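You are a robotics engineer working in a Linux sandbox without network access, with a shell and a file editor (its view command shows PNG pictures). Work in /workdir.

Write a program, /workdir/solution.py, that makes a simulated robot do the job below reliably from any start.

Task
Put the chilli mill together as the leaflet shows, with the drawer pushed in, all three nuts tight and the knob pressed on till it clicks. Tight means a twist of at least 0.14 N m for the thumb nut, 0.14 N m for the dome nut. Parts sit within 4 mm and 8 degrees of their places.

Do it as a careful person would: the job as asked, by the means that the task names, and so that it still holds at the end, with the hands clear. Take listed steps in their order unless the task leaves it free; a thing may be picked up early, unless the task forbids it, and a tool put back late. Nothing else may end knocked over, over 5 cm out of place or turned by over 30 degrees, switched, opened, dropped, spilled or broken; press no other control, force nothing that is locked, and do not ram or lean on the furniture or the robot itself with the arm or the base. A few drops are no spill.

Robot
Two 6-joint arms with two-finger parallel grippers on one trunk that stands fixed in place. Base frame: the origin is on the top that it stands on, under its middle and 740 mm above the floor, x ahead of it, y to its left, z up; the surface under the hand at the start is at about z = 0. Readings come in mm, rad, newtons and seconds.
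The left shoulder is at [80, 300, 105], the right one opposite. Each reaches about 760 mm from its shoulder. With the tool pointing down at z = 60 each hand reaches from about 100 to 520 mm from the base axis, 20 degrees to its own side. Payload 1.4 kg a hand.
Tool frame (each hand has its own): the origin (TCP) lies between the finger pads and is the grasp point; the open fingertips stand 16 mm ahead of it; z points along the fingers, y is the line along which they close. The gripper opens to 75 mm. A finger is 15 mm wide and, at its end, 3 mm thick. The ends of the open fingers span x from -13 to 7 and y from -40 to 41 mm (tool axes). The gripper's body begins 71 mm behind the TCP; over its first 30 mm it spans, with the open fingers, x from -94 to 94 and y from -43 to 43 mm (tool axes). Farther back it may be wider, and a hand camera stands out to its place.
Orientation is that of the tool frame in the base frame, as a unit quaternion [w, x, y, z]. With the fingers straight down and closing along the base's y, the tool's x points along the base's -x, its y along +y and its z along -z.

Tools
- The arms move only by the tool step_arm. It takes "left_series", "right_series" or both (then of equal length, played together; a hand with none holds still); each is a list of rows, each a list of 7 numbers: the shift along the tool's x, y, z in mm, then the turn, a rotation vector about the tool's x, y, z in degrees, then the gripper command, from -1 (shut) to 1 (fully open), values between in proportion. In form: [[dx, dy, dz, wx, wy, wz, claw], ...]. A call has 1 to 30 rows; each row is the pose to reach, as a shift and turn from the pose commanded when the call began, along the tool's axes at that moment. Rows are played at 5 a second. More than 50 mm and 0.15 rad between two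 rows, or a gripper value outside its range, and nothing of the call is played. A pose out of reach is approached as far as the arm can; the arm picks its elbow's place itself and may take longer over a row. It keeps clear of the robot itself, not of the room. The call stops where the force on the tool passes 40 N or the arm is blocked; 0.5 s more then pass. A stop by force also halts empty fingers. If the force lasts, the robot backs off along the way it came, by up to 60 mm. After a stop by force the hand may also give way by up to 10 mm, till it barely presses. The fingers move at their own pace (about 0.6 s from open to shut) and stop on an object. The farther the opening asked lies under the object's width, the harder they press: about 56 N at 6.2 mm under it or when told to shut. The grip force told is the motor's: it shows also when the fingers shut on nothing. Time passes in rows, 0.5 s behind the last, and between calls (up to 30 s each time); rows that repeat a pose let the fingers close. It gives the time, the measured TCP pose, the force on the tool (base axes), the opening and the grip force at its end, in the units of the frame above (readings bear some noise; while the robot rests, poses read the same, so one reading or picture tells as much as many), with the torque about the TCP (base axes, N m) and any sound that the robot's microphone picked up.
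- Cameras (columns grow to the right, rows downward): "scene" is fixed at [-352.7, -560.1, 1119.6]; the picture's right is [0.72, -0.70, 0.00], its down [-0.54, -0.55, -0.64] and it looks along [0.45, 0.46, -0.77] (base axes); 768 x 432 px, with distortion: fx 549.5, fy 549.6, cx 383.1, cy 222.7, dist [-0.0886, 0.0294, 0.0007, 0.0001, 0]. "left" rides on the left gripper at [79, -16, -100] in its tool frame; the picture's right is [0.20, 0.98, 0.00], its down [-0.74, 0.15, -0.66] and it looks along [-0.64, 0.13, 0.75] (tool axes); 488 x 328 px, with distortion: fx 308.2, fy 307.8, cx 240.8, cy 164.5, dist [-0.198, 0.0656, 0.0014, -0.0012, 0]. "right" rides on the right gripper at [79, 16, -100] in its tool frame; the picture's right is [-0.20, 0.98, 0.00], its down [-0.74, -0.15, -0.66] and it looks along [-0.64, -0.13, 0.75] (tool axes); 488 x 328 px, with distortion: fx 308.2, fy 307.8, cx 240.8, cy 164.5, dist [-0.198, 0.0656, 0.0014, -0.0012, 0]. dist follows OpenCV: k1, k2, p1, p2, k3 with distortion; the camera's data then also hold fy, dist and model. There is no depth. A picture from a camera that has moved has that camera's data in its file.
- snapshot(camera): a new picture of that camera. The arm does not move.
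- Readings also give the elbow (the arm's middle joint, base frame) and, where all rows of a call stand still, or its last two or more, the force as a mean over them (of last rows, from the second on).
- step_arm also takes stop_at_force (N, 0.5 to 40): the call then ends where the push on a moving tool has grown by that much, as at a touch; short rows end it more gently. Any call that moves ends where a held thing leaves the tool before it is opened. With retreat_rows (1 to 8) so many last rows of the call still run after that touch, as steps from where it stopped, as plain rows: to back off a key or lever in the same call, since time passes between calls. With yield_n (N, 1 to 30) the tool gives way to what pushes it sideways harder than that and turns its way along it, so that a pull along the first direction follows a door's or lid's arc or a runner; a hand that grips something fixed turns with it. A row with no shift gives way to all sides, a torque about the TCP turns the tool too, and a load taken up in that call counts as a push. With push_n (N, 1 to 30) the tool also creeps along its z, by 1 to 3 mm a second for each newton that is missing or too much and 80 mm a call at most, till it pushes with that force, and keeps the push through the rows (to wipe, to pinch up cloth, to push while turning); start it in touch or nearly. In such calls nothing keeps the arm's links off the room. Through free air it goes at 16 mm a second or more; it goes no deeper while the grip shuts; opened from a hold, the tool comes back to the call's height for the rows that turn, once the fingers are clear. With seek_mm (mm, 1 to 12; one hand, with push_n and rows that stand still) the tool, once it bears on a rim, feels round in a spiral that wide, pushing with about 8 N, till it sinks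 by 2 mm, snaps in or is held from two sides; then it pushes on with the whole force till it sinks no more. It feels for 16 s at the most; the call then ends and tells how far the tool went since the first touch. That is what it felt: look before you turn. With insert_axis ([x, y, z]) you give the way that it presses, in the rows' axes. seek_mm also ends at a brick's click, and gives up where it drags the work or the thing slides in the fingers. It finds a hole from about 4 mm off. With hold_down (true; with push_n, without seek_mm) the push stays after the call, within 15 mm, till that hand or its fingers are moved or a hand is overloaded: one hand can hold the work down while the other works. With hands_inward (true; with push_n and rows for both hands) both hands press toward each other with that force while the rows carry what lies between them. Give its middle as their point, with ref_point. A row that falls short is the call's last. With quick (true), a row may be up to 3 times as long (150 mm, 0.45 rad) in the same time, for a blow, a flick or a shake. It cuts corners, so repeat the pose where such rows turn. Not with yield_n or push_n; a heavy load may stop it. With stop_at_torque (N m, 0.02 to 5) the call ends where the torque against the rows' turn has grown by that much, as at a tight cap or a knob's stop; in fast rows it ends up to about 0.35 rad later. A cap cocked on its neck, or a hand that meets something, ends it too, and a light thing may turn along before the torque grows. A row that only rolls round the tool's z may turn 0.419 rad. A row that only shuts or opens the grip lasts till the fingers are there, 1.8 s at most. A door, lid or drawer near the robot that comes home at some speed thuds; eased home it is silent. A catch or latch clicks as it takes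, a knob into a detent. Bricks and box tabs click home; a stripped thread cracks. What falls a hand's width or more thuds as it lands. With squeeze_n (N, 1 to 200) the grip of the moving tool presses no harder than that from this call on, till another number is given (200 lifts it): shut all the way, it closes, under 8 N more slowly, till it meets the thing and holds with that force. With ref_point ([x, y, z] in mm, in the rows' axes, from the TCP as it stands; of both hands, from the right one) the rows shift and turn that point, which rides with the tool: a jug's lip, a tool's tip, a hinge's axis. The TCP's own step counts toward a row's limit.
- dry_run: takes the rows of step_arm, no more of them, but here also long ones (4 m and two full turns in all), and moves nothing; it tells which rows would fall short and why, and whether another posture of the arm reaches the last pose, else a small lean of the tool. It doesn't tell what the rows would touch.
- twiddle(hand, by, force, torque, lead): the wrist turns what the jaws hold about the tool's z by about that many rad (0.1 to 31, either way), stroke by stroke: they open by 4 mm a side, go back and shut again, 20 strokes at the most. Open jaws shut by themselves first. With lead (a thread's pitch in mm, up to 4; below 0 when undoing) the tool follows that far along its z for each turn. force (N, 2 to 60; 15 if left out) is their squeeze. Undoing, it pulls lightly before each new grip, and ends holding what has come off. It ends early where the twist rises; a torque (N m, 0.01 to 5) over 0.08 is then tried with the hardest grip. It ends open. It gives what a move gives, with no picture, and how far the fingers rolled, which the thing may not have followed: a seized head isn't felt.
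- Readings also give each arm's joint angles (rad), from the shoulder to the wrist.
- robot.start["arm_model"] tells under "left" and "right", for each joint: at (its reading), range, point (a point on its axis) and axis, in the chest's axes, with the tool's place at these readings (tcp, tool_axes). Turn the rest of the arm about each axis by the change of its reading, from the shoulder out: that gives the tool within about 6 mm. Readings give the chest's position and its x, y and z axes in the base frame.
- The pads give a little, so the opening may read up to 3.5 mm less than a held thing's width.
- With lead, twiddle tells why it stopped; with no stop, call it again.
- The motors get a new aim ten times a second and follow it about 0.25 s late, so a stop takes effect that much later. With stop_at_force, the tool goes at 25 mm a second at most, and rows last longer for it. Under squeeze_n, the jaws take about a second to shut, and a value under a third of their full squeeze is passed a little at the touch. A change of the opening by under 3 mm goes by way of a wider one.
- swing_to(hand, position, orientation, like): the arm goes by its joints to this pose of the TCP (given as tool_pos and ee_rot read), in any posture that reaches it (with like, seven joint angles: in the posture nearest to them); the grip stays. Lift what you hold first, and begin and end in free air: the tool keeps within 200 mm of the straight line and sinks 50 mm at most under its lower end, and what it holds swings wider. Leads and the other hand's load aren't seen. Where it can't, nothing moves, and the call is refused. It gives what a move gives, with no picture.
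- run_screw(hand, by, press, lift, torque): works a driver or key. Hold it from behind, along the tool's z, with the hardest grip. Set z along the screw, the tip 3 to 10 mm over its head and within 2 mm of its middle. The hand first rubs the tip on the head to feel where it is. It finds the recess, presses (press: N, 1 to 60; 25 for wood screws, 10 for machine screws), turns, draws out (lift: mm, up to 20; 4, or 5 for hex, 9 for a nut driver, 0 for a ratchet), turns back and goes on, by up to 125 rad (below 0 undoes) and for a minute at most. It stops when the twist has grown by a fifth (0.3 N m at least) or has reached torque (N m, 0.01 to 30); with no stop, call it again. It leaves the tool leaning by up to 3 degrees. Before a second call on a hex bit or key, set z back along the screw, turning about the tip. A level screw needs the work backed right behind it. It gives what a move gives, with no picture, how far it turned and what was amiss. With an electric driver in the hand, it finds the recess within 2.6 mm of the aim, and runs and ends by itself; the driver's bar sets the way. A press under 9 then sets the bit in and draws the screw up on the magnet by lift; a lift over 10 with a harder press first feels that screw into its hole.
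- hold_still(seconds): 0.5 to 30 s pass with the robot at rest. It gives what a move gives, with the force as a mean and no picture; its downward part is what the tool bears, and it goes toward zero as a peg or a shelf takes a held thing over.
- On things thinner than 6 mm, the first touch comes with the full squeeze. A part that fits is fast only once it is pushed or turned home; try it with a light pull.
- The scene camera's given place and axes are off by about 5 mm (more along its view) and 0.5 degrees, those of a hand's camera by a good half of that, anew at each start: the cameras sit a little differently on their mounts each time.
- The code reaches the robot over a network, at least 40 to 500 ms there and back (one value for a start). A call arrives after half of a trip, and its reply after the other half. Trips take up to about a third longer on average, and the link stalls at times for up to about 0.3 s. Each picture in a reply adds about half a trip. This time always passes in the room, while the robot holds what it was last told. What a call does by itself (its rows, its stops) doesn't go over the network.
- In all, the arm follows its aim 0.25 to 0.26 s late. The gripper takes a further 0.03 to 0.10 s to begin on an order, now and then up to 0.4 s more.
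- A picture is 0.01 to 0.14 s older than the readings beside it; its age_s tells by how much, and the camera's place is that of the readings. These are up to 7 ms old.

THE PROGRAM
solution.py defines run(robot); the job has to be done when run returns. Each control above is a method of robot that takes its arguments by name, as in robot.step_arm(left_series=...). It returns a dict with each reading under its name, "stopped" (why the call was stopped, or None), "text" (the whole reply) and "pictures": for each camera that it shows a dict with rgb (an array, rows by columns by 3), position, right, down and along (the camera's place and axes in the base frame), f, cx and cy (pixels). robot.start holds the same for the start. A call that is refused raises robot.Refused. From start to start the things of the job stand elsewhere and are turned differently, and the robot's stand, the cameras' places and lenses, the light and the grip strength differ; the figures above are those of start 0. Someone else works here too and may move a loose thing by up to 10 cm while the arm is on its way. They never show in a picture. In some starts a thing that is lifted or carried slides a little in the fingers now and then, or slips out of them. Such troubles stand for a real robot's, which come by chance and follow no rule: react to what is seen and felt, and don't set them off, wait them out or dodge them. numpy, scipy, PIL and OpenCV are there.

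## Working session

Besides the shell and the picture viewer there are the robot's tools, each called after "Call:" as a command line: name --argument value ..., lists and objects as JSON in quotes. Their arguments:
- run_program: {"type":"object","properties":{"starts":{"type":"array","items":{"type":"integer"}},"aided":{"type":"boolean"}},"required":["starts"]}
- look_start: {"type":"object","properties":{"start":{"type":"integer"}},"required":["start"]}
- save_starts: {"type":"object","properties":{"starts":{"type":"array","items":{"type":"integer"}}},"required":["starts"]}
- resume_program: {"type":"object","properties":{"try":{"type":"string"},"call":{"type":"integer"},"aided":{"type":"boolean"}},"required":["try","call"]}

Start 0 reads:
time: 0.0
left_tool_pos: [399.1, 292.0, 115.2]
left_ee_rot: [0.001, -0.003, 1.0, -0.01]
left_contact_force: [-0.2, -0.7, 0.2]
left_wrist_torque: [-0.01, -0.04, 0.01]
left_width: 75.0
left_gripper_force: 0.0
left_joint angles: [0.01, 0.433, 0.0, 1.335, 1.372, 1.55, 0.016]
left_elbow: [191.1, 295.8, 345.1]
right_tool_pos: [400.1, -292.0, 122.2]
right_ee_rot: [-0.003, 0.004, 1.0, 0.01]
right_contact_force: [1.1, -0.1, -0.7]
right_wrist_torque: [-0.01, -0.02, -0.02]
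right_width: 75.2
right_gripper_force: 0.0
right_joint angles: [0.01, 0.447, 0.0, 1.288, 1.414, 1.552, 0.021]
right_elbow: [194.6, -299.6, 345.8]
chest position: [-0.1, -0.0, 105.0]
chest axes: [[1.0, 0.0, 0.0], [0.0, 1.0, 0.0], [0.0, 0.0, 1.0]]
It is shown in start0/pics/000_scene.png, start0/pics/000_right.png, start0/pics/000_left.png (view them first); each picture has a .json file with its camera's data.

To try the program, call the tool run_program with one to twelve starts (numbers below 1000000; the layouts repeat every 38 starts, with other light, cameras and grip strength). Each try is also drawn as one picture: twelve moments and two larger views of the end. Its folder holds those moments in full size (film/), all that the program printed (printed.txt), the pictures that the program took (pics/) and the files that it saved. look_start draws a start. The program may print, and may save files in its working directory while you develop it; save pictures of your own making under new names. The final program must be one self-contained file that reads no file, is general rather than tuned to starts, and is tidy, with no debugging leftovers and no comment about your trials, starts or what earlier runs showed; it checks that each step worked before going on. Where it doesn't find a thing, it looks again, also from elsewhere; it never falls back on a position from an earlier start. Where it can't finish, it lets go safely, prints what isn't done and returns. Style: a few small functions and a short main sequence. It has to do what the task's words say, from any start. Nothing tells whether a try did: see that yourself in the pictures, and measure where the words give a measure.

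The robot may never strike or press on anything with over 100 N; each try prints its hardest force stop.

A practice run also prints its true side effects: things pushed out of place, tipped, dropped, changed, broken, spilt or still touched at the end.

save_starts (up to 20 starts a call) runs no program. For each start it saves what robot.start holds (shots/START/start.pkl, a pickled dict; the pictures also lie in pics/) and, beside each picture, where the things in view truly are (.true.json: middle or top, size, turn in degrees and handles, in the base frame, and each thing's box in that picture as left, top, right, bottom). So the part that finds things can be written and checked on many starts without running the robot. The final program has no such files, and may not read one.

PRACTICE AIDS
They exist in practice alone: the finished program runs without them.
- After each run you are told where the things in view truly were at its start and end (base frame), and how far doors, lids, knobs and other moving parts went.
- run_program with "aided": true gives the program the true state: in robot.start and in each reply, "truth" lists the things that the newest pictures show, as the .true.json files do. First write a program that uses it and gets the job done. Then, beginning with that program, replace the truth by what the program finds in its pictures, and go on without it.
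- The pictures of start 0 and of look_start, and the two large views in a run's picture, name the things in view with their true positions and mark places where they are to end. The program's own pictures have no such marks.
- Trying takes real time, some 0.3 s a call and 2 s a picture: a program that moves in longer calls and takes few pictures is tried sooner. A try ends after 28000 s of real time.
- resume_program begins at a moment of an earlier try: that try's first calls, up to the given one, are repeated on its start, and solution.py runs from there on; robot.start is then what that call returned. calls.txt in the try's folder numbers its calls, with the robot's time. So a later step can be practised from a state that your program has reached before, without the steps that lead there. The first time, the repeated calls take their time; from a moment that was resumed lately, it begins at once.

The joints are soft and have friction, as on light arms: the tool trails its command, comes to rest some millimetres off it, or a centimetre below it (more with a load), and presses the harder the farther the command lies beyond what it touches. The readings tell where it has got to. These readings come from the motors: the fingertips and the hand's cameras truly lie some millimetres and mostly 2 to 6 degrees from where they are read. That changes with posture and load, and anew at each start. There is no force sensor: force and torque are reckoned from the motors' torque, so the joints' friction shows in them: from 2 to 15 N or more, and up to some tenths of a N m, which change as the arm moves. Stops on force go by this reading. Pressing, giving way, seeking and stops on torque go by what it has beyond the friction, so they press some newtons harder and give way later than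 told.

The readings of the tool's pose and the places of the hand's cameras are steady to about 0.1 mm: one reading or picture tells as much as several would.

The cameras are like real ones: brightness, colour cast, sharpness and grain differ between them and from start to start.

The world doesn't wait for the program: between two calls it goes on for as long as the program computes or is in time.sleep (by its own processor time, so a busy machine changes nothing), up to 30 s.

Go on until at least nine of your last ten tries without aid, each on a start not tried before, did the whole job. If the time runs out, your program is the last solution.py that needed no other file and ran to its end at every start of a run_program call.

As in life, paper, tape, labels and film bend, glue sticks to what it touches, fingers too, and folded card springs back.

```bash
cd /workdir; ls -laR . | head -50; cat start0/pics/*.json; nproc; free -g; python3 -V; pip list 2>/dev/null
```

```text
.:
total 16
drwxr-xr-x  4 agent agent 4096 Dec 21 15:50 .
drwxr-xr-x 22 root  root  4096 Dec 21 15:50 ..
drwxr-xr-x  2 agent agent 4096 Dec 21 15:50 pics
drwxr-xr-x  3 agent agent 4096 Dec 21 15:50 start0

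./pics:
total 8
drwxr-xr-x 2 agent agent 4096 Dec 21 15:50 .
drwxr-xr-x 4 agent agent 4096 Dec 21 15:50 ..

./start0:
total 12
drwxr-xr-x 3 agent agent 4096 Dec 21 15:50 .
drwxr-xr-x 4 agent agent 4096 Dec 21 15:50 ..
drwxr-xr-x 2 agent agent 4096 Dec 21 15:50 pics

./start0/pics:
total 824
drwxr-xr-x 2 agent agent   4096 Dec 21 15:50 .
drwxr-xr-x 3 agent agent   4096 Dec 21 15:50 ..
-rw-r--r-- 1 agent agent    273 Jan  1  1970 000_left.json
-rw-r--r-- 1 agent agent 181059 Jan  1  1970 000_left.png
-rw-r--r-- 1 agent agent    275 Jan  1  1970 000_right.json
-rw-r--r-- 1 agent agent 189680 Jan  1  1970 000_right.png
-rw-r--r-- 1 agent agent    275 Jan  1  1970 000_scene.json
-rw-r--r-- 1 agent agent 443567 Jan  1  1970 000_scene.png
{"position": [320.7, 277.1, 215.9], "right": [-0.2081, 0.9779, -0.0223], "down": [0.7368, 0.1717, 0.6539], "along": [0.6433, 0.1196, -0.7562], "f": 308.2, "cx": 240.8, "cy": 164.5, "fy": 307.8, "dist": [-0.198, 0.0656, 0.0014, -0.0012, 0], "model": "radial", "age_s": 0.03}{"position": [322.0, -275.9, 224.4], "right": [0.2119, 0.9772, 0.0165], "down": [0.7415, -0.1717, 0.6487], "along": [0.6367, -0.1252, -0.7609], "f": 308.2, "cx": 240.8, "cy": 164.5, "fy": 307.8, "dist": [-0.198, 0.0656, 0.0014, -0.0012, 0], "model": "radial", "age_s": 0.018}{"position": [-352.7, -560.1, 1119.6], "right": [0.7167, -0.6974, 0.0], "down": [-0.5363, -0.5511, -0.6393], "along": [0.4458, 0.4581, -0.769], "f": 549.5, "cx": 383.1, "cy": 222.7, "fy": 549.6, "dist": [-0.0886, 0.0294, 0.0007, 0.0001, 0], "model": "radial", "age_s": 0.095}2
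               total        used        free      shared  buff/cache   available
Mem:               3           0           3           0           0           3
Swap:              0           0           0
Python 3.13.15
```

View /workdir/start0/pics/000_scene.png

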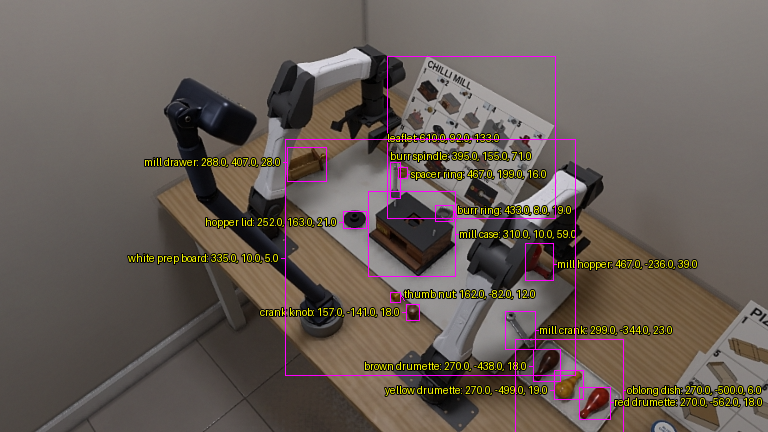

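View /workdir/start0/pics/000_right.png

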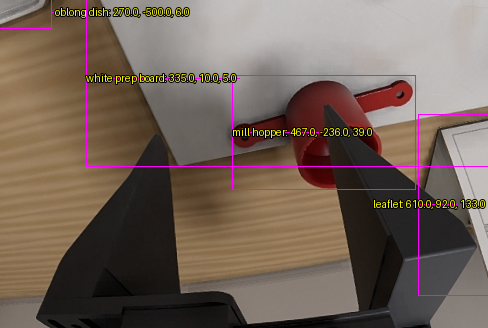

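View /workdir/start0/pics/000_left.png

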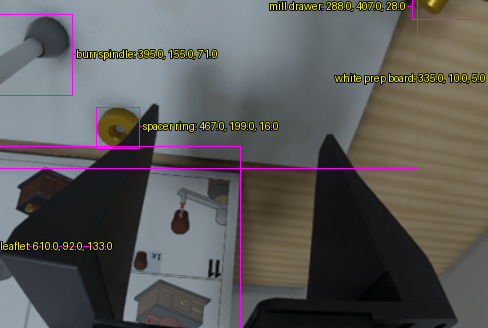

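Call:
save_starts --starts '[0,1,2,3,4,5,6,7,8,9,10,11,12,13,14,15,16,17,18,19]'

```text
shots/0: start.pkl, pics/000_scene.true.json, pics/000_right.true.json, pics/000_left.true.json
shots/1: start.pkl, pics/000_scene.true.json, pics/000_right.true.json, pics/000_left.true.json
shots/2: start.pkl, pics/000_scene.true.json, pics/000_right.true.json, pics/000_left.true.json
shots/3: start.pkl, pics/000_scene.true.json, pics/000_right.true.json, pics/000_left.true.json
shots/4: start.pkl, pics/000_scene.true.json, pics/000_right.true.json, pics/000_left.true.json
shots/5: start.pkl, pics/000_scene.true.json, pics/000_right.true.json, pics/000_left.true.json
shots/6: start.pkl, pics/000_scene.true.json, pics/000_right.true.json, pics/000_left.true.json
shots/7: start.pkl, pics/000_scene.true.json, pics/000_right.true.json, pics/000_left.true.json
shots/8: start.pkl, pics/000_scene.true.json, pics/000_right.true.json, pics/000_left.true.json
shots/9: start.pkl, pics/000_scene.true.json, pics/000_right.true.json, pics/000_left.true.json
shots/10: start.pkl, pics/000_scene.true.json, pics/000_right.true.json, pics/000_left.true.json
shots/11: start.pkl, pics/000_scene.true.json, pics/000_right.true.json, pics/000_left.true.json
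shots/12: start.pkl, pics/000_scene.true.json, pics/000_right.true.json, pics/000_left.true.json
shots/13: start.pkl, pics/000_scene.true.json, pics/000_right.true.json, pics/000_left.true.json
shots/14: start.pkl, pics/000_scene.true.json, pics/000_right.true.json, pics/000_left.true.json
shots/15: start.pkl, pics/000_scene.true.json, pics/000_right.true.json, pics/000_left.true.json
shots/16: start.pkl, pics/000_scene.true.json, pics/000_right.true.json, pics/000_left.true.json
shots/17: start.pkl, pics/000_scene.true.json, pics/000_right.true.json, pics/000_left.true.json
shots/18: start.pkl, pics/000_scene.true.json, pics/000_right.true.json, pics/000_left.true.json
shots/19: start.pkl, pics/000_scene.true.json, pics/000_right.true.json, pics/000_left.true.json
```

```bash
cd /workdir; cat > /tmp/list.py <<'E'
import json,glob,sys
for s in map(int,sys.argv[1:]):
    T={}
    for f in glob.glob(f'shots/{s}/pics/*.true.json'):
        for t in json.load(open(f))['things']: T[t['name']]=t
    print('==',s)
    for n in sorted(T):
        t=T[n]; print('  ',n,t['centre'],t['size'],t['yaw'],t['tilt'],t['foot_top_z'], {k:v for k,v in t.items() if k not in('name','centre','size','yaw','tilt','foot_top_z','box')} or '')
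E
python3 /tmp/list.py 1 2 3 4 5; python3 -c "
import pickle,cv2,numpy as np
ims=[]
for s in range(12):
    d=pickle.load(open(f'shots/{s}/start.pkl','rb'))
    ims.append(d['pictures']['scene']['rgb'][:,:,::-1])
for k in range(3):
  cv2.imwrite(f'/tmp/m{k}.png',np.vstack([np.hstack(ims[4*k+i*2:4*k+i*2+2]) for i in range(2)]))
"
```

```text
== 1
   burr ring [140.0, 146.0, 19.0] [36.0, 36.0, 18.0] -64.0 0 [10.0, 28.0] 
   burr spindle [345.0, 155.0, 71.0] [28.0, 28.0, 122.0] -90.0 0 [10.0, 132.0] 
   crank knob [398.0, -78.0, 28.0] [29.0, 29.0, 36.0] -127.0 0 [10.0, 46.0] 
   dome nut [415.0, -129.0, 20.0] [25.0, 25.0, 20.0] 8.0 0 [10.0, 30.0] 
   hopper lid [302.0, 239.0, 21.0] [59.0, 59.0, 21.0] -77.0 0 [10.0, 31.0] 
   leaflet [564.0, 10.0, 133.0] [420.0, 193.0, 265.0] -91.0 0 [0.0, 265.0] 
   mill case [260.0, 10.0, 59.0] [180.0, 140.0, 98.0] -90.0 0 [10.0, 108.0] 
   mill crank [364.0, -329.0, 23.0] [96.0, 23.0, 26.0] -61.0 0 [10.0, 36.0] 
   mill hopper [101.0, -108.0, 35.0] [154.0, 59.0, 58.0] -72.0 11 [-4.0, 73.0] 
   oblong dish [220.0, -500.0, 6.0] [125.0, 200.0, 12.0] 180.0 0 [0.0, 12.0] 
   red drumette [220.0, -562.0, 18.0] [82.0, 37.0, 28.0] 176.0 0 [4.0, 32.0] 
   spacer ring [69.0, 48.0, 6.0] [34.0, 34.0, 11.0] -85.0 0 [0.0, 11.0] 
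   thumb nut [302.0, -379.0, 11.0] [25.0, 25.0, 15.0] 130.0 57 [-7.0, 29.0] 
   white prep board [285.0, 10.0, 5.0] [760.0, 320.0, 10.0] -90.0 0 [0.0, 10.0] 
   yellow drumette [220.0, -499.0, 19.0] [82.0, 37.0, 29.0] -2.0 0 [4.0, 33.0] 
== 2
   brown drumette [270.0, -438.0, 18.0] [82.0, 36.0, 28.0] -176.0 0 [4.0, 32.0] 
   burr ring [476.0, -4.0, 19.0] [36.0, 36.0, 18.0] -162.0 0 [10.0, 28.0] 
   burr spindle [395.0, 155.0, 71.0] [28.0, 28.0, 122.0] -90.0 0 [10.0, 132.0] 
   crank knob [297.0, -207.0, 28.0] [29.0, 29.0, 36.0] 51.0 0 [10.0, 46.0] 
   dome nut [208.0, -303.0, 20.0] [25.0, 25.0, 20.0] -158.0 0 [10.0, 30.0] 
   hopper lid [433.0, 277.0, 21.0] [59.0, 59.0, 21.0] -7.0 0 [10.0, 31.0] 
   mill case [310.0, 10.0, 59.0] [180.0, 140.0, 98.0] -90.0 0 [10.0, 108.0] 
   mill crank [294.0, -123.0, 23.0] [96.0, 23.0, 26.0] 18.0 0 [10.0, 36.0] 
   mill drawer [251.0, 361.0, 31.0] [66.0, 119.0, 42.0] 146.0 0 [10.0, 52.0] 
   mill hopper [402.0, -289.0, 39.0] [154.0, 59.0, 58.0] -103.0 0 [10.0, 68.0] 
   oblong dish [270.0, -500.0, 6.0] [125.0, 200.0, 12.0] 180.0 0 [0.0, 12.0] 
   spacer ring [170.0, 251.0, 14.0] [34.0, 34.0, 11.0] -100.0 32 [-2.0, 29.0] 
   thumb nut [491.0, -154.0, 18.0] [25.0, 25.0, 15.0] 8.0 0 [10.0, 25.0] 
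   white prep board [335.0, 10.0, 5.0] [760.0, 320.0, 10.0] -90.0 0 [0.0, 10.0] 
   yellow drumette [270.0, -499.0, 19.0] [82.0, 37.0, 29.0] -2.0 0 [4.0, 33.0] 
== 3
   burr ring [426.0, 21.0, 19.0] [36.0, 36.0, 18.0] 124.0 0 [10.0, 28.0] 
   burr spindle [395.0, 155.0, 71.0] [28.0, 28.0, 122.0] -90.0 0 [10.0, 132.0] 
   crank knob [402.0, -328.0, 28.0] [29.0, 29.0, 36.0] -103.0 0 [10.0, 46.0] 
   dome nut [142.0, -85.0, 10.0] [25.0, 25.0, 20.0] 4.0 0 [0.0, 20.0] 
   hopper lid [136.0, 112.0, 11.0] [59.0, 59.0, 21.0] 91.0 0 [0.0, 21.0] 
   mill case [310.0, 10.0, 59.0] [180.0, 140.0, 98.0] -90.0 0 [10.0, 108.0] 
   mill crank [240.0, -268.0, 23.0] [96.0, 23.0, 26.0] -57.0 0 [10.0, 36.0] 
   mill drawer [356.0, 293.0, 31.0] [66.0, 119.0, 42.0] -19.0 0 [10.0, 52.0] 
   mill hopper [413.0, -183.0, 39.0] [154.0, 59.0, 58.0] -13.0 0 [10.0, 68.0] 
   oblong dish [270.0, -500.0, 6.0] [125.0, 200.0, 12.0] 180.0 0 [0.0, 12.0] 
   red drumette [270.0, -562.0, 18.0] [82.0, 37.0, 28.0] 176.0 0 [4.0, 32.0] 
   spacer ring [445.0, 148.0, 16.0] [34.0, 34.0, 11.0] 170.0 0 [10.0, 21.0] 
   thumb nut [438.0, -76.0, 18.0] [25.0, 25.0, 15.0] 5.0 0 [10.0, 25.0] 
   white prep board [335.0, 10.0, 5.0] [760.0, 320.0, 10.0] -90.0 0 [0.0, 10.0] 
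   yellow drumette [270.0, -499.0, 19.0] [82.0, 37.0, 29.0] -2.0 0 [4.0, 33.0] 
== 4
   brown drumette [270.0, -338.0, 18.0] [82.0, 36.0, 28.0] -176.0 0 [4.0, 32.0] 
   burr ring [125.0, 119.0, 9.0] [36.0, 36.0, 18.0] 165.0 0 [0.0, 18.0] 
   burr spindle [395.0, 255.0, 71.0] [28.0, 28.0, 122.0] -90.0 0 [10.0, 132.0] 
   crank knob [209.0, -214.0, 28.0] [29.0, 29.0, 36.0] -61.0 0 [10.0, 46.0] 
   dome nut [125.0, -10.0, 10.0] [25.0, 25.0, 20.0] -137.0 0 [0.0, 20.0] 
   hopper lid [450.0, 184.0, 21.0] [59.0, 59.0, 21.0] -116.0 0 [10.0, 31.0] 
   mill case [310.0, 110.0, 59.0] [180.0, 140.0, 98.0] -90.0 0 [10.0, 108.0] 
   mill crank [137.0, -180.0, 13.0] [96.0, 23.0, 26.0] 114.0 0 [0.0, 26.0] 
   mill drawer [210.0, 434.0, 31.0] [66.0, 119.0, 42.0] 62.0 0 [10.0, 52.0] 
   mill hopper [415.0, -95.0, 39.0] [154.0, 59.0, 58.0] -56.0 0 [10.0, 68.0] 
   oblong dish [270.0, -400.0, 6.0] [125.0, 200.0, 12.0] 180.0 0 [0.0, 12.0] 
   red drumette [270.0, -462.0, 18.0] [82.0, 37.0, 28.0] 176.0 0 [4.0, 32.0] 
   spacer ring [128.0, 227.0, 6.0] [34.0, 34.0, 11.0] 56.0 0 [0.0, 11.0] 
   thumb nut [195.0, 94.0, 18.0] [25.0, 25.0, 15.0] -23.0 0 [10.0, 25.0] 
   white prep board [335.0, 110.0, 5.0] [760.0, 320.0, 10.0] -90.0 0 [0.0, 10.0] 
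== 5
   brown drumette [270.0, -488.0, 18.0] [82.0, 36.0, 28.0] -176.0 0 [4.0, 32.0] 
   burr ring [149.0, -70.0, 9.0] [36.0, 36.0, 18.0] 70.0 0 [0.0, 18.0] 
   burr spindle [395.0, 105.0, 71.0] [28.0, 28.0, 122.0] -90.0 0 [10.0, 132.0] 
   crank knob [163.0, -147.0, 18.0] [29.0, 29.0, 36.0] 65.0 0 [0.0, 36.0] 
   dome nut [150.0, -222.0, 10.0] [25.0, 25.0, 20.0] -125.0 0 [0.0, 20.0] 
   hopper lid [434.0, -98.0, 21.0] [59.0, 59.0, 21.0] 69.0 0 [10.0, 31.0] 
   leaflet [615.0, -40.0, 133.0] [420.0, 193.0, 265.0] -90.0 0 [0.0, 265.0] 
   mill case [310.0, -40.0, 59.0] [180.0, 140.0, 98.0] -90.0 0 [10.0, 108.0] 
   mill crank [130.0, 11.0, 13.0] [96.0, 23.0, 26.0] -143.0 0 [0.0, 26.0] 
   mill drawer [420.0, 200.0, 31.0] [66.0, 119.0, 42.0] 0.0 0 [10.0, 52.0] 
   mill hopper [424.0, -325.0, 39.0] [154.0, 59.0, 58.0] 36.0 0 [10.0, 68.0] 
   oblong dish [270.0, -550.0, 6.0] [125.0, 200.0, 12.0] 180.0 0 [0.0, 12.0] 
   spacer ring [169.0, 152.0, 13.0] [34.0, 34.0, 11.0] -47.0 30 [-4.0, 30.0] 
   thumb nut [260.0, -282.0, 18.0] [25.0, 25.0, 15.0] -60.0 0 [10.0, 25.0] 
   white prep board [335.0, -40.0, 5.0] [760.0, 320.0, 10.0] -90.0 0 [0.0, 10.0] 
   yellow drumette [270.0, -549.0, 19.0] [82.0, 37.0, 29.0] -2.0 0 [4.0, 33.0] 
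```

View /tmp/m0.png

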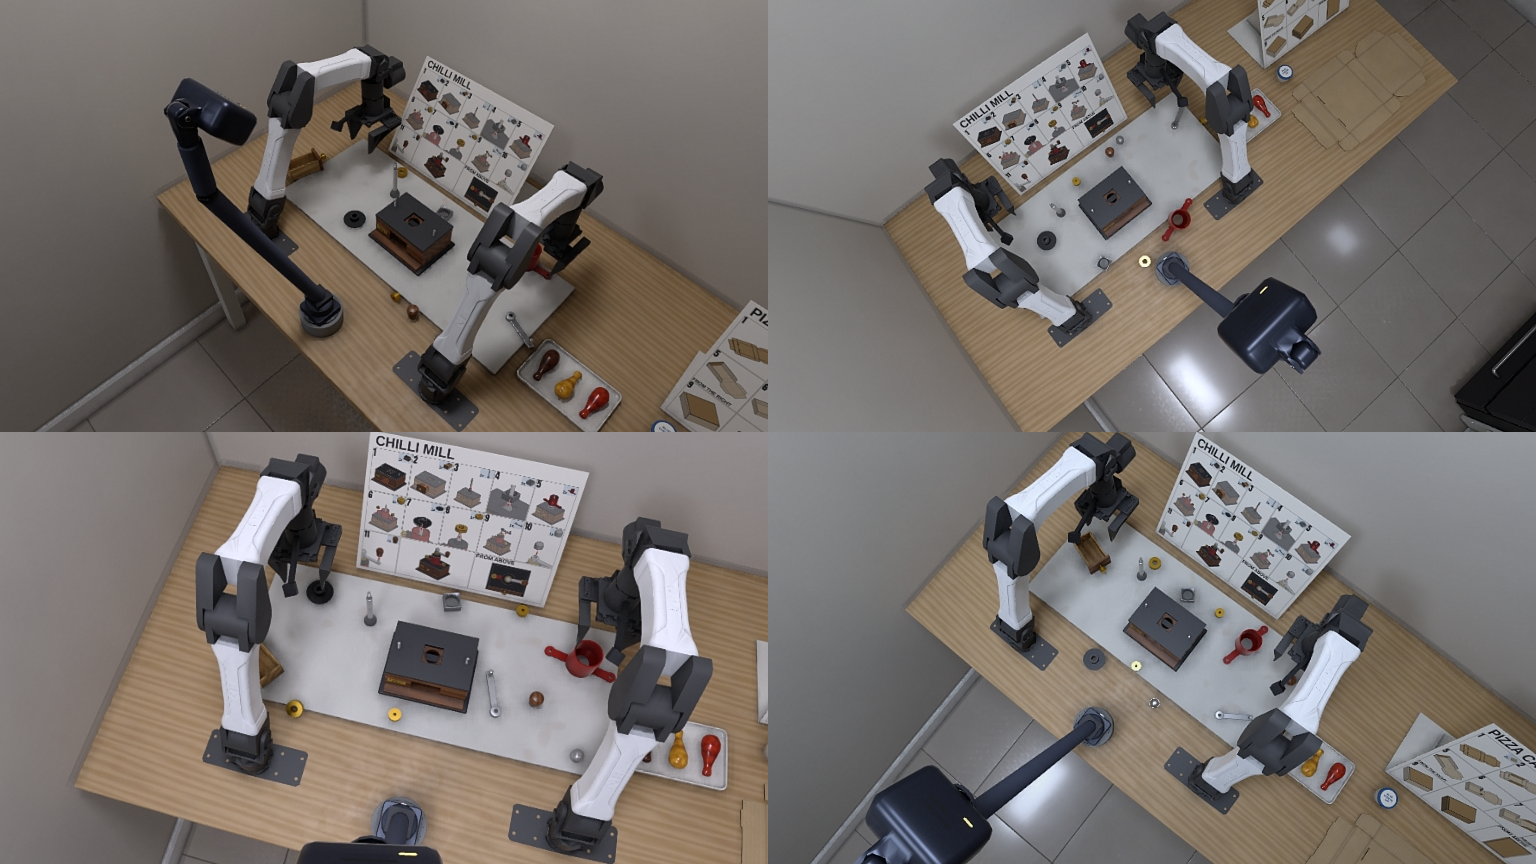

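View /tmp/m1.png

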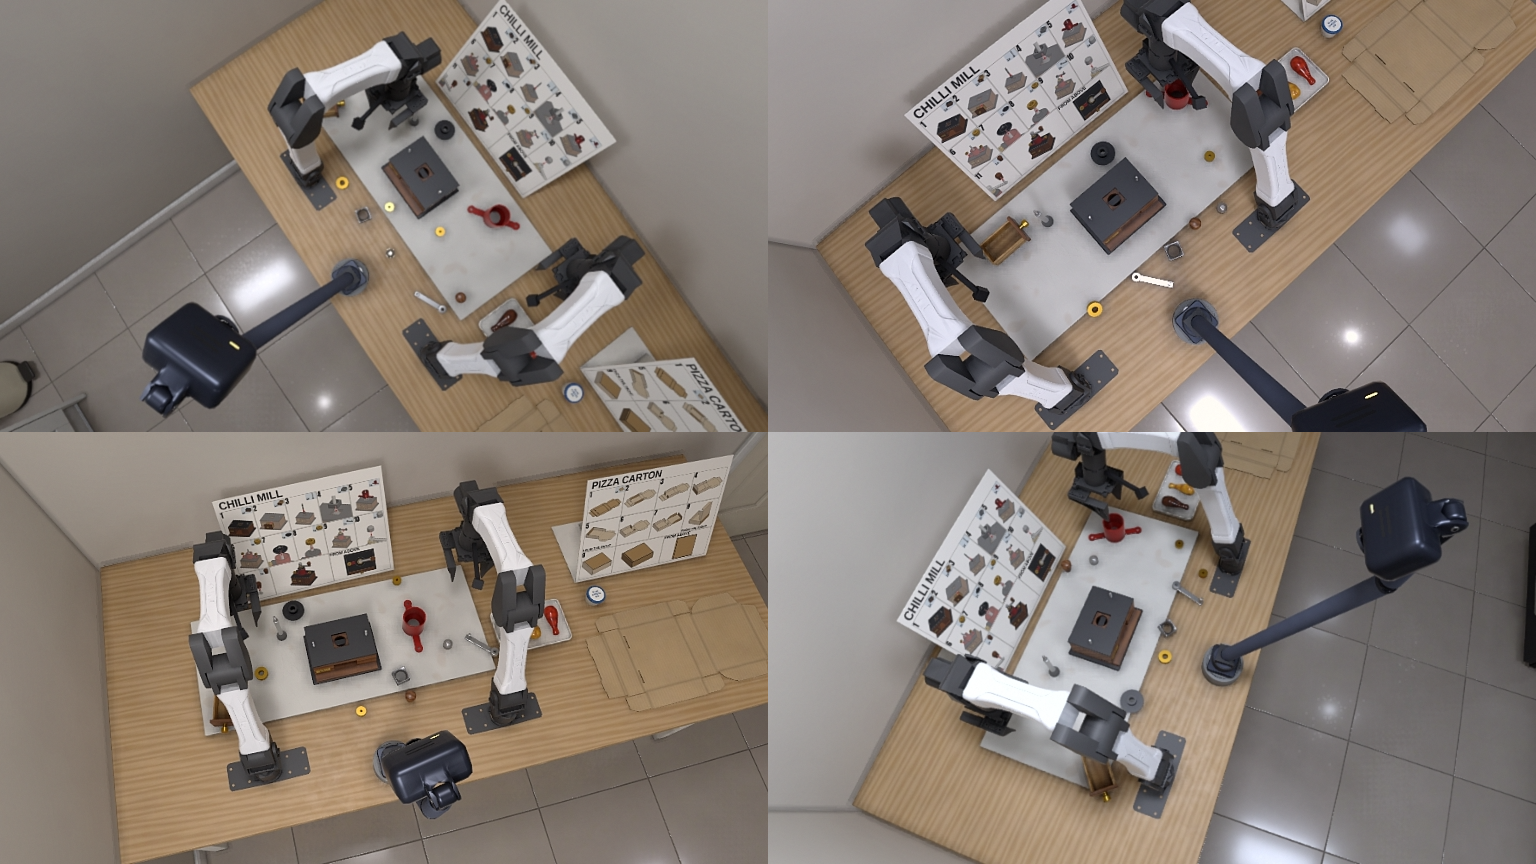

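Call:
save_starts --starts '[20,21,22,23,24,25,26,27,28,29,30,31,32,33,34,35,36,37]'

```text
shots/20: start.pkl, pics/000_scene.true.json, pics/000_right.true.json, pics/000_left.true.json
shots/21: start.pkl, pics/000_scene.true.json, pics/000_right.true.json, pics/000_left.true.json
shots/22: start.pkl, pics/000_scene.true.json, pics/000_right.true.json, pics/000_left.true.json
shots/23: start.pkl, pics/000_scene.true.json, pics/000_right.true.json, pics/000_left.true.json
shots/24: start.pkl, pics/000_scene.true.json, pics/000_right.true.json, pics/000_left.true.json
shots/25: start.pkl, pics/000_scene.true.json, pics/000_right.true.json, pics/000_left.true.json
shots/26: start.pkl, pics/000_scene.true.json, pics/000_right.true.json, pics/000_left.true.json
shots/27: start.pkl, pics/000_scene.true.json, pics/000_right.true.json, pics/000_left.true.json
shots/28: start.pkl, pics/000_scene.true.json, pics/000_right.true.json, pics/000_left.true.json
shots/29: start.pkl, pics/000_scene.true.json, pics/000_right.true.json, pics/000_left.true.json
shots/30: start.pkl, pics/000_scene.true.json, pics/000_right.true.json, pics/000_left.true.json
shots/31: start.pkl, pics/000_scene.true.json, pics/000_right.true.json, pics/000_left.true.json
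shots/32: start.pkl, pics/000_scene.true.json, pics/000_right.true.json, pics/000_left.true.json
shots/33: start.pkl, pics/000_scene.true.json, pics/000_right.true.json, pics/000_left.true.json
shots/34: start.pkl, pics/000_scene.true.json, pics/000_right.true.json, pics/000_left.true.json
shots/35: start.pkl, pics/000_scene.true.json, pics/000_right.true.json, pics/000_left.true.json
shots/36: start.pkl, pics/000_scene.true.json, pics/000_right.true.json, pics/000_left.true.json
shots/37: start.pkl, pics/000_scene.true.json, pics/000_right.true.json, pics/000_left.true.json
```

```bash
cd /workdir; cat > /tmp/tab.py <<'E'
import json,glob,sys,collections
A=collections.defaultdict(list)
for s in range(38):
    T={}
    for f in glob.glob(f'shots/{s}/pics/*.true.json'):
        for t in json.load(open(f))['things']: T[t['name']]=t
    for n in T: A[n].append((s,T[n]))
for n in sorted(A):
    print('==',n,len(A[n]),A[n][0][1]['size'])
    if 'drum' in n or 'dish' in n: continue
    print('; '.join(f"{s}:{int(t['centre'][0])},{int(t['centre'][1])},{int(t['centre'][2])} y{int(t['yaw'])}"+(f" T{t['tilt']}" if t['tilt'] else '') for s,t in A[n]))
E
python3 /tmp/tab.py
```

```text
== brown drumette 22 [82.0, 36.0, 28.0]
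== burr ring 38 [36.0, 36.0, 18.0]
0:433,8,19 y-172; 1:140,146,19 y-64; 2:476,-4,19 y-162; 3:426,21,19 y124; 4:125,119,9 y165; 5:149,-70,9 y70; 6:211,-72,19 y-168; 7:164,-52,16 y-122 T18; 8:290,-151,19 y107; 9:159,241,15 y129 T15; 10:177,215,19 y143; 11:149,147,9 y-19; 12:190,-144,19 y-144; 13:187,113,19 y144; 14:236,343,19 y48; 15:423,36,19 y-159; 16:358,223,19 y118; 17:136,56,9 y144; 18:143,-188,9 y19; 19:195,115,19 y38; 20:152,242,14 y117 T18; 21:181,192,19 y43; 22:143,71,9 y-107; 23:158,101,14 y169 T17; 24:443,285,19 y77; 25:276,-174,19 y-26; 26:137,64,9 y-57; 27:310,619,19 y90; 28:452,643,19 y-149; 29:442,235,19 y-116; 30:156,-4,14 y106 T20; 31:278,160,19 y-35; 32:477,7,19 y-23; 33:469,7,19 y-66; 34:203,352,19 y47; 35:389,374,19 y1; 36:168,-233,17 y-149 T21; 37:159,468,14 y2 T19
== burr spindle 37 [28.0, 28.0, 122.0]
0:395,155,71 y-90; 1:345,155,71 y-90; 2:395,155,71 y-90; 3:395,155,71 y-90; 4:395,255,71 y-90; 5:395,105,71 y-90; 6:395,205,71 y-90; 7:395,155,71 y-90; 8:395,155,71 y-90; 9:395,155,71 y-90; 10:395,255,71 y-90; 11:395,155,71 y-90; 12:395,55,71 y-90; 13:395,255,71 y-90; 14:395,255,71 y-90; 15:395,155,71 y-90; 16:395,55,71 y-90; 17:395,55,71 y-90; 18:395,55,71 y-90; 19:395,155,71 y-90; 20:395,205,71 y-90; 21:395,255,71 y-90; 22:395,155,71 y-90; 23:395,255,71 y-90; 24:395,205,71 y-90; 25:395,155,71 y-90; 26:395,55,71 y-90; 28:395,655,71 y-90; 29:395,155,71 y-90; 30:395,105,71 y-90; 31:395,155,71 y-90; 32:395,155,71 y-90; 33:395,55,71 y-90; 34:395,255,71 y-90; 35:395,255,71 y-90; 36:395,55,71 y-90; 37:395,355,71 y-90
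== crank knob 37 [29.0, 29.0, 36.0]
0:157,-141,18 y-127; 1:398,-78,28 y-127; 2:297,-207,28 y51; 3:402,-328,28 y-103; 4:209,-214,28 y-61; 5:163,-147,18 y65; 6:152,-82,18 y-84; 7:482,-131,28 y-141; 8:236,-367,28 y46; 9:430,-149,28 y-64; 10:284,-269,28 y143; 11:123,-219,18 y-76; 12:447,-118,28 y67; 13:460,48,28 y-130; 14:253,-205,28 y25; 15:373,-266,28 y161; 16:290,-304,28 y-165; 17:152,-250,13 y-85 T79; 18:491,-260,28 y88; 19:240,-310,28 y22; 20:248,-310,28 y51; 21:217,-175,28 y21; 23:162,-21,18 y-178; 24:178,22,28 y165; 25:122,-39,18 y167; 26:185,-92,28 y-54; 27:450,325,28 y144; 28:312,357,28 y133; 29:233,-135,28 y19; 30:283,-435,18 y-77; 31:197,-189,28 y-22; 32:163,-102,18 y111; 33:462,-107,28 y132; 34:126,-22,18 y-144; 35:75,-38,13 y-92 T79; 36:229,-227,28 y-86; 37:133,-98,18 y-46
== dip tub 4 [52.0, 52.0, 33.0]
21:310,-600,17 y-90; 27:310,-300,17 y-90; 28:310,-200,17 y-90; 34:310,-600,17 y-90
== dome nut 36 [25.0, 25.0, 20.0]
1:415,-129,20 y8; 2:208,-303,20 y-158; 3:142,-85,10 y4; 4:125,-10,10 y-137; 5:150,-222,10 y-125; 6:268,-214,20 y-111; 7:422,-178,20 y5; 8:177,-286,20 y175; 9:130,-45,10 y29; 10:126,117,10 y-47; 11:490,-43,20 y109; 13:272,-283,14 y64 T30; 14:151,-29,10 y160; 15:336,-355,20 y-165; 16:158,-276,10 y-17; 17:207,-87,20 y61; 18:456,-338,20 y57; 19:163,-188,10 y162; 20:432,-103,20 y-59; 21:208,43,20 y-75; 22:254,-213,20 y-19; 23:220,-108,20 y-74; 24:141,-270,10 y32; 25:403,-162,20 y51; 26:322,-456,20 y-167; 27:456,239,20 y68; 28:245,357,20 y52; 29:271,-216,20 y-14; 30:224,-419,20 y140; 31:346,-416,12 y168 T122; 32:297,-251,20 y-30; 33:293,-435,20 y50; 34:289,-144,20 y-35; 35:334,-207,20 y-44; 36:193,-151,20 y-143; 37:466,154,20 y2
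== hopper lid 38 [59.0, 59.0, 21.0]
0:252,163,21 y-11; 1:302,239,21 y-77; 2:433,277,21 y-7; 3:136,112,11 y91; 4:450,184,21 y-116; 5:434,-98,21 y69; 6:458,162,21 y-96; 7:182,161,21 y162; 8:462,181,21 y-112; 9:454,-19,21 y-153; 10:403,367,21 y37; 11:421,250,21 y50; 12:170,232,19 y-82 T23; 13:275,460,21 y-168; 14:317,278,21 y165; 15:163,231,17 y143 T17; 16:151,-101,15 y46 T13; 17:241,121,21 y-78; 18:169,137,19 y147 T22; 19:302,171,21 y92; 20:457,89,21 y-89; 21:343,322,21 y-11; 22:460,177,21 y-13; 23:307,277,21 y2; 24:370,302,21 y-173; 25:319,334,21 y-109; 26:246,146,21 y-96; 27:155,449,16 y149 T14; 28:307,668,21 y-166; 29:144,208,11 y178; 30:152,71,16 y-96 T13; 31:222,376,21 y-16; 32:184,160,21 y156; 33:200,68,21 y-146; 34:330,259,21 y-104; 35:170,179,19 y-95 T23; 36:405,171,21 y-150; 37:416,414,21 y-4
== leaflet 21 [420.0, 193.0, 265.0]
0:610,92,133 y-90; 1:564,10,133 y-91; 5:615,-40,133 y-90; 8:615,10,133 y-90; 9:611,-4,133 y-90; 10:617,126,133 y-89; 11:618,-7,133 y-90; 12:620,-103,133 y-89; 14:617,86,133 y-89; 15:620,-16,133 y-90; 16:615,-91,133 y-91; 17:611,-87,133 y-89; 18:616,-93,133 y-90; 22:615,10,133 y-90; 26:615,-90,133 y-90; 28:464,-380,133 y-90; 29:615,10,133 y-90; 31:615,49,133 y-88; 32:613,24,133 y-90; 33:613,-157,133 y-90; 36:615,-107,133 y-91
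== mill case 38 [180.0, 140.0, 98.0]
0:310,10,59 y-90; 1:260,10,59 y-90; 2:310,10,59 y-90; 3:310,10,59 y-90; 4:310,110,59 y-90; 5:310,-40,59 y-90; 6:310,60,59 y-90; 7:310,10,59 y-90; 8:310,10,59 y-90; 9:310,10,59 y-90; 10:310,110,59 y-90; 11:310,10,59 y-90; 12:310,-90,59 y-90; 13:310,110,59 y-90; 14:310,110,59 y-90; 15:310,10,59 y-90; 16:310,-90,59 y-90; 17:310,-90,59 y-90; 18:310,-90,59 y-90; 19:310,10,59 y-90; 20:310,60,59 y-90; 21:310,110,59 y-90; 22:310,10,59 y-90; 23:310,110,59 y-90; 24:310,60,59 y-90; 25:310,10,59 y-90; 26:310,-90,59 y-90; 27:310,410,59 y-90; 28:310,510,59 y-90; 29:310,10,59 y-90; 30:310,-40,59 y-90; 31:310,10,59 y-90; 32:310,10,59 y-90; 33:310,-90,59 y-90; 34:310,110,59 y-90; 35:310,110,59 y-90; 36:310,-90,59 y-90; 37:310,210,59 y-90
== mill crank 38 [96.0, 23.0, 26.0]
0:299,-344,23 y-109; 1:364,-329,23 y-61; 2:294,-123,23 y18; 3:240,-268,23 y-57; 4:137,-180,13 y114; 5:130,11,13 y-143; 6:246,-301,23 y45; 7:144,-168,19 y165 T7; 8:137,127,19 y163 T7; 9:331,-171,23 y-101; 10:441,101,23 y-55; 11:218,-193,23 y-145; 12:192,-240,23 y116; 13:183,-224,23 y3; 14:126,-110,13 y56; 15:145,110,19 y-136 T8; 16:202,-375,23 y147; 17:156,-421,20 y142 T10; 18:119,24,13 y113; 19:300,-224,23 y-126; 20:153,-4,19 y47 T10; 21:149,61,13 y71; 22:458,63,23 y77; 23:325,-247,23 y-167; 24:321,-107,23 y-117; 25:172,-141,23 y44 T15; 26:439,-133,23 y-75; 27:137,130,18 y27 T7; 28:154,240,13 y92; 29:158,-1,20 y-129 T11; 30:471,-82,23 y67; 31:121,-11,13 y112; 32:141,-182,19 y-13 T7; 33:139,-134,13 y87; 34:437,84,23 y-84; 35:136,-126,13 y-136; 36:239,43,23 y3; 37:162,241,20 y119 T14
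== mill drawer 37 [66.0, 119.0, 42.0]
0:288,407,28 y72 T10; 2:251,361,31 y146; 3:356,293,31 y-19; 4:210,434,31 y62; 5:420,200,31 y0; 6:224,374,31 y-101; 7:188,354,31 y-141; 8:277,405,29 y-69 T10; 9:396,268,31 y5; 10:243,469,31 y123; 11:290,188,31 y162; 12:420,198,31 y25; 13:419,390,31 y-21; 14:274,470,31 y-119; 15:352,252,31 y38; 16:255,287,31 y-6; 17:300,261,31 y28; 18:341,235,31 y-127; 19:257,358,31 y-178; 20:229,354,31 y27; 21:316,459,31 y135; 22:393,337,31 y-49; 23:218,444,31 y63; 24:288,444,31 y-49 T9; 25:129,54,26 y-92 T7; 26:280,261,31 y159; 27:352,777,31 y130; 28:167,675,30 y109 T8; 29:265,323,31 y71; 30:263,283,31 y76; 31:428,227,31 y81; 32:195,344,31 y-134; 33:354,270,31 y101; 34:261,484,31 y171; 35:297,506,29 y20 T7; 36:179,183,31 y67; 37:339,557,31 y108
== mill hopper 38 [154.0, 59.0, 58.0]
0:467,-236,39 y-85; 1:101,-108,35 y-72 T11; 2:402,-289,39 y-103; 3:413,-183,39 y-13; 4:415,-95,39 y-56; 5:424,-325,39 y36; 6:342,-140,39 y178; 7:400,-282,39 y30; 8:357,-278,39 y171; 9:433,-300,39 y-2; 10:185,-144,39 y-142; 11:431,-209,39 y-102; 12:391,-399,39 y179; 13:368,-76,39 y-47; 14:437,-25,39 y-79; 15:442,-144,39 y74; 16:346,-233,39 y1; 17:349,-254,39 y26; 18:345,-393,39 y-178; 19:420,-253,39 y-65; 20:423,-270,39 y-28; 21:413,-202,39 y104; 22:409,-310,39 y-61; 23:461,11,39 y-85; 24:468,-45,39 y-93; 25:392,-331,39 y122; 26:372,-313,39 y-144; 27:265,124,39 y-104; 28:420,250,39 y-118; 29:448,-168,39 y93; 30:423,-366,39 y138; 31:434,-129,39 y93; 32:436,-246,39 y79; 33:281,-295,39 y23; 34:390,-88,39 y83; 35:357,-67,39 y-170; 36:344,-307,39 y-90; 37:410,56,39 y-180
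== oblong dish 33 [125.0, 200.0, 12.0]
== red drumette 17 [82.0, 37.0, 28.0]
== spacer ring 37 [34.0, 34.0, 11.0]
0:467,199,16 y64; 1:69,48,6 y-85; 2:170,251,14 y-100 T32; 3:445,148,16 y170; 4:128,227,6 y56; 5:169,152,13 y-47 T30; 6:302,274,16 y115; 7:144,22,6 y-82; 8:430,66,16 y12; 9:323,246,16 y-171; 10:344,283,16 y29; 11:109,65,6 y60; 12:202,29,16 y127; 13:111,30,6 y-7; 14:105,123,6 y180; 15:298,379,16 y83; 16:276,66,16 y-171; 17:395,218,16 y-168; 18:170,-108,14 y53 T32; 19:463,93,16 y173; 20:459,190,16 y57; 22:282,383,16 y91; 23:192,40,16 y-164; 24:245,189,16 y-125; 25:455,7,16 y147; 26:480,-19,16 y15; 27:435,439,16 y-58; 28:178,571,16 y166; 29:325,139,16 y-161; 30:267,199,16 y-159; 31:167,227,12 y-115 T26; 32:320,381,16 y107; 33:194,195,16 y-126; 34:431,183,16 y167; 35:273,392,16 y-65; 36:94,23,6 y-135; 37:182,525,16 y-38
== thumb nut 38 [25.0, 25.0, 15.0]
0:162,-82,12 y90 T90; 1:302,-379,11 y130 T57; 2:491,-154,18 y8; 3:438,-76,18 y5; 4:195,94,18 y-23; 5:260,-282,18 y-60; 6:480,-130,18 y100; 7:124,-242,8 y-88; 8:145,-119,8 y-154; 9:217,-313,18 y108; 10:469,-28,18 y-2; 11:205,-81,18 y89; 12:422,-337,18 y107; 13:140,-115,8 y-146; 14:129,202,8 y134; 15:200,-70,18 y-47; 16:479,-273,18 y-33; 17:412,-14,18 y27; 18:205,-248,18 y-32; 19:479,-104,18 y135; 20:191,70,18 y65; 21:280,-176,18 y-84; 22:156,-104,8 y87; 23:239,-246,18 y-115; 24:348,-189,18 y-127; 25:467,-197,18 y-117; 26:158,-432,8 y-32; 27:361,32,18 y-14; 28:306,154,18 y-31; 29:165,-194,10 y13 T18; 30:165,-146,10 y91 T27; 31:287,-199,18 y146; 32:179,-35,18 y91; 33:470,-203,18 y59; 34:147,-167,8 y73; 35:152,109,8 y131; 36:250,-355,18 y78; 37:165,68,10 y-34 T19
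== white prep board 38 [760.0, 320.0, 10.0]
0:335,10,5 y-90; 1:285,10,5 y-90; 2:335,10,5 y-90; 3:335,10,5 y-90; 4:335,110,5 y-90; 5:335,-40,5 y-90; 6:335,60,5 y-90; 7:335,10,5 y-90; 8:335,10,5 y-90; 9:335,10,5 y-90; 10:335,110,5 y-90; 11:335,10,5 y-90; 12:335,-90,5 y-90; 13:335,110,5 y-90; 14:335,110,5 y-90; 15:335,10,5 y-90; 16:335,-90,5 y-90; 17:335,-90,5 y-90; 18:335,-90,5 y-90; 19:335,10,5 y-90; 20:335,60,5 y-90; 21:335,110,5 y-90; 22:335,10,5 y-90; 23:335,110,5 y-90; 24:335,60,5 y-90; 25:335,10,5 y-90; 26:335,-90,5 y-90; 27:335,410,5 y-90; 28:335,510,5 y-90; 29:335,10,5 y-90; 30:335,-40,5 y-90; 31:335,10,5 y-90; 32:335,10,5 y-90; 33:335,-90,5 y-90; 34:335,110,5 y-90; 35:335,110,5 y-90; 36:335,-90,5 y-90; 37:335,210,5 y-90
== yellow drumette 25 [82.0, 37.0, 29.0]
```

```bash
cd /workdir; cat > solution.py <<'E'
import numpy as np, os, sys, pickle
from scipy.spatial.transform import Rotation as Rot
def quat(R):
    q=Rot.from_matrix(R).as_quat(); return [float(q[3]),float(q[0]),float(q[1]),float(q[2])]
DOWN=np.diag([-1.,1,-1])
def run(robot):
    print(os.getcwd(), os.listdir('.'), sys.version, os.path.exists('/workdir/shots'), os.cpu_count())
    print([a for a in dir(robot) if not a.startswith('_')])
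    R=Rot.from_euler('y',-30,degrees=True).as_matrix()@DOWN
    for z in (230,150):
      for y in (230,130,30,-60):
        try:
            r=robot.swing_to(hand='left',position=[450 if z>200 else 440,y,z+10],orientation=quat(R))
            print(r['text'], list(r.keys()))
            r=robot.snapshot(camera='left')
            print(r['text'], list(r.keys()))
        except robot.Refused as e: print('refused',e)
    r=robot.step_arm(left_series=[[0,0,-20,0,0,0,1]])
    print(r['text'], list(r.keys()), list(r['pictures']))
    r=robot.dry_run(left_series=[[0,0,-20,0,0,0,1],[0,-900,0,0,0,0,1]])
    print(r)
E
```

```text
(no output)
```

Call:
run_program --starts '[0]' --aided true

```text
start 0: the program ran to its end; ended at 12 s after 15 calls; force stops 0; side effects: none; picture: runs/003_start0/film.png
truly, at the start (base frame, mm): mill drawer middle [288.0, 407.0, 28.0], turned 72.0 degrees; burr spindle middle [395.0, 155.0, 71.0], turned -90.0 degrees; burr ring middle [433.0, 8.0, 19.0], turned -172.0 degrees; mill hopper middle [467.0, -236.0, 39.0], turned -85.0 degrees; hopper lid middle [252.0, 163.0, 21.0], turned -11.0 degrees; spacer ring middle [467.0, 199.0, 16.0], turned 64.0 degrees; mill crank middle [299.0, -344.0, 23.0], turned -109.0 degrees; thumb nut middle [162.0, -82.0, 12.0], turned 90.0 degrees; crank knob middle [157.0, -141.0, 18.0], turned -127.0 degrees; brown drumette middle [270.0, -438.0, 18.0], turned -176.0 degrees; yellow drumette middle [270.0, -499.0, 19.0], turned -2.0 degrees; oblong dish middle [270.0, -500.0, 6.0], turned 180.0 degrees; leaflet middle [610.0, 92.0, 133.0], turned -90.0 degrees; mill case middle [310.0, 10.0, 59.0], turned -90.0 degrees; white prep board middle [335.0, 10.0, 5.0],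 turned -90.0 degrees; red drumette middle [270.0, -562.0, 18.0], turned 176.0 degrees
truly, at the end (base frame, mm): mill drawer middle [288.0, 407.0, 28.0], turned 72.0 degrees; burr spindle middle [395.0, 155.0, 71.0], turned -90.0 degrees; burr ring middle [433.0, 8.0, 19.0], turned -172.0 degrees; mill hopper middle [467.0, -236.0, 39.0], turned -85.0 degrees; hopper lid middle [252.0, 163.0, 21.0], turned -11.0 degrees; spacer ring middle [467.0, 199.0, 16.0], turned 64.0 degrees; mill crank middle [299.0, -344.0, 23.0], turned -109.0 degrees; thumb nut middle [162.0, -82.0, 12.0], turned 90.0 degrees; crank knob middle [157.0, -141.0, 18.0], turned -127.0 degrees; mill case middle [310.0, 10.0, 59.0], turned -90.0 degrees; white prep board middle [335.0, 10.0, 5.0], turned -90.0 degrees; leaflet middle [610.0, 92.0, 133.0], turned -90.0 degrees; brown drumette middle [270.0, -438.0, 18.0], turned -176.0 degrees; yellow drumette middle [270.0, -499.0, 19.0], turned -2.0 degrees; oblong dish middle [270.0, -500.0, 6.0], turned 180.0 degrees; red drumette middle [270.0, -562.0, 18.0], turned 176.0 degrees
hort by 849.0 mm and 0.0 rad; no clear posture reaches the last pose from here)', 'left hand would fall short': 'row 2 (row 2: joint 4 at its end (1 is at the shoulder); short by 849.0 mm and 0.0 rad; no clear posture reaches the last pose from here)', 'truth': [{'name': 'mill drawer', 'centre': [288.0, 407.0, 28.0], 'size': [66.0, 119.0, 42.0], 'yaw': 72.0, 'tilt': 10, 'foot_top_z': [-1.0, 57.0]}, {'name': 'burr spindle', 'centre': [395.0, 155.0, 71.0], 'size': [28.0, 28.0, 122.0], 'yaw': -90.0, 'tilt': 0, 'foot_top_z': [10.0, 132.0]}, {'name': 'burr ring', 'centre': [433.0, 8.0, 19.0], 'size': [36.0, 36.0, 18.0], 'yaw': -172.0, 'tilt': 0, 'foot_top_z': [10.0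, 28.0]}, {'name': 'mill hopper', 'centre': [467.0, -236.0, 39.0], 'size': [154.0, 59.0, 58.0], 'yaw': -85.0, 'tilt': 0, 'foot_top_z': [10.0, 68.0]}, {'name': 'hopper lid', 'centre': [252.0, 163.0, 21.0], 'size': [59.0, 59.0, 21.0], 'yaw': -11.0, 'tilt': 0, 'foot_top_z': [10.0, 31.0]}, {'name': 'spacer ring', 'centre': [467.0, 199.0, 16.0], 'size': [34.0, 34.0, 11.0], 'yaw': 64.0, 'tilt': 0, 'foot_top_z': [10.0, 21.0]}, {'name': 'mill crank', 'centre': [299.0, -344.0, 23.0], 'size': [96.0, 23.0, 26.0], 'yaw': -109.0, 'tilt': 0, 'foot_top_z': [10.0, 36.0]}, {'name': 'thumb nut', 'centre': [162.0, -82.0, 12.0], 'size': [25.0, 25.0, 15.0], 'yaw': 90.0, 'tilt': 90, 'foot_top_z': [-5.0, 28.0]}, {'name': 'crank knob', 'centre': [157.0, -141.0, 18.0], 'size': [29.0, 29.0, 36.0], 'yaw': -127.0, 'tilt': 0, 'foot_top_z': [0.0, 36.0]}, {'name': 'mill case', 'centre': [310.0, 10.0, 59.0], 'size': [180.0, 140.0, 98.0], 'yaw': -90.0, 'tilt': 0, 'foot_top_z': [10.0, 108.0]}, {'name': 'white prep board', 'centre': [335.0, 10.0, 5.0], 'size': [760.0, 320.0, 10.0], 'yaw': -90.0, 'tilt': 0, 'foot_top_z': [0.0, 10.0]}, {'name': 'leaflet', 'centre': [610.0, 92.0, 133.0], 'size': [420.0, 193.0, 265.0], 'yaw': -90.0, 'tilt': 0, 'foot_top_z': [0.0, 265.0]}, {'name': 'brown drumette', 'centre': [270.0, -438.0, 18.0], 'size': [82.0, 36.0, 28.0], 'yaw': -176.0, 'tilt': 0, 'foot_top_z': [4.0, 32.0]}, {'name': 'yellow drumette', 'centre': [270.0, -499.0, 19.0], 'size': [82.0, 37.0, 29.0], 'yaw': -2.0, 'tilt': 0, 'foot_top_z': [4.0, 33.0]}, {'name': 'oblong dish', 'centre': [270.0, -500.0, 6.0], 'size': [125.0, 200.0, 12.0], 'yaw': 180.0, 'tilt': 0, 'foot_top_z': [0.0, 12.0]}, {'name': 'red drumette', 'centre': [270.0, -562.0, 18.0], 'size': [82.0, 37.0, 28.0], 'yaw': 176.0, 'tilt': 0, 'foot_top_z':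 [4.0, 32.0]}], 'pictures': {}}
```

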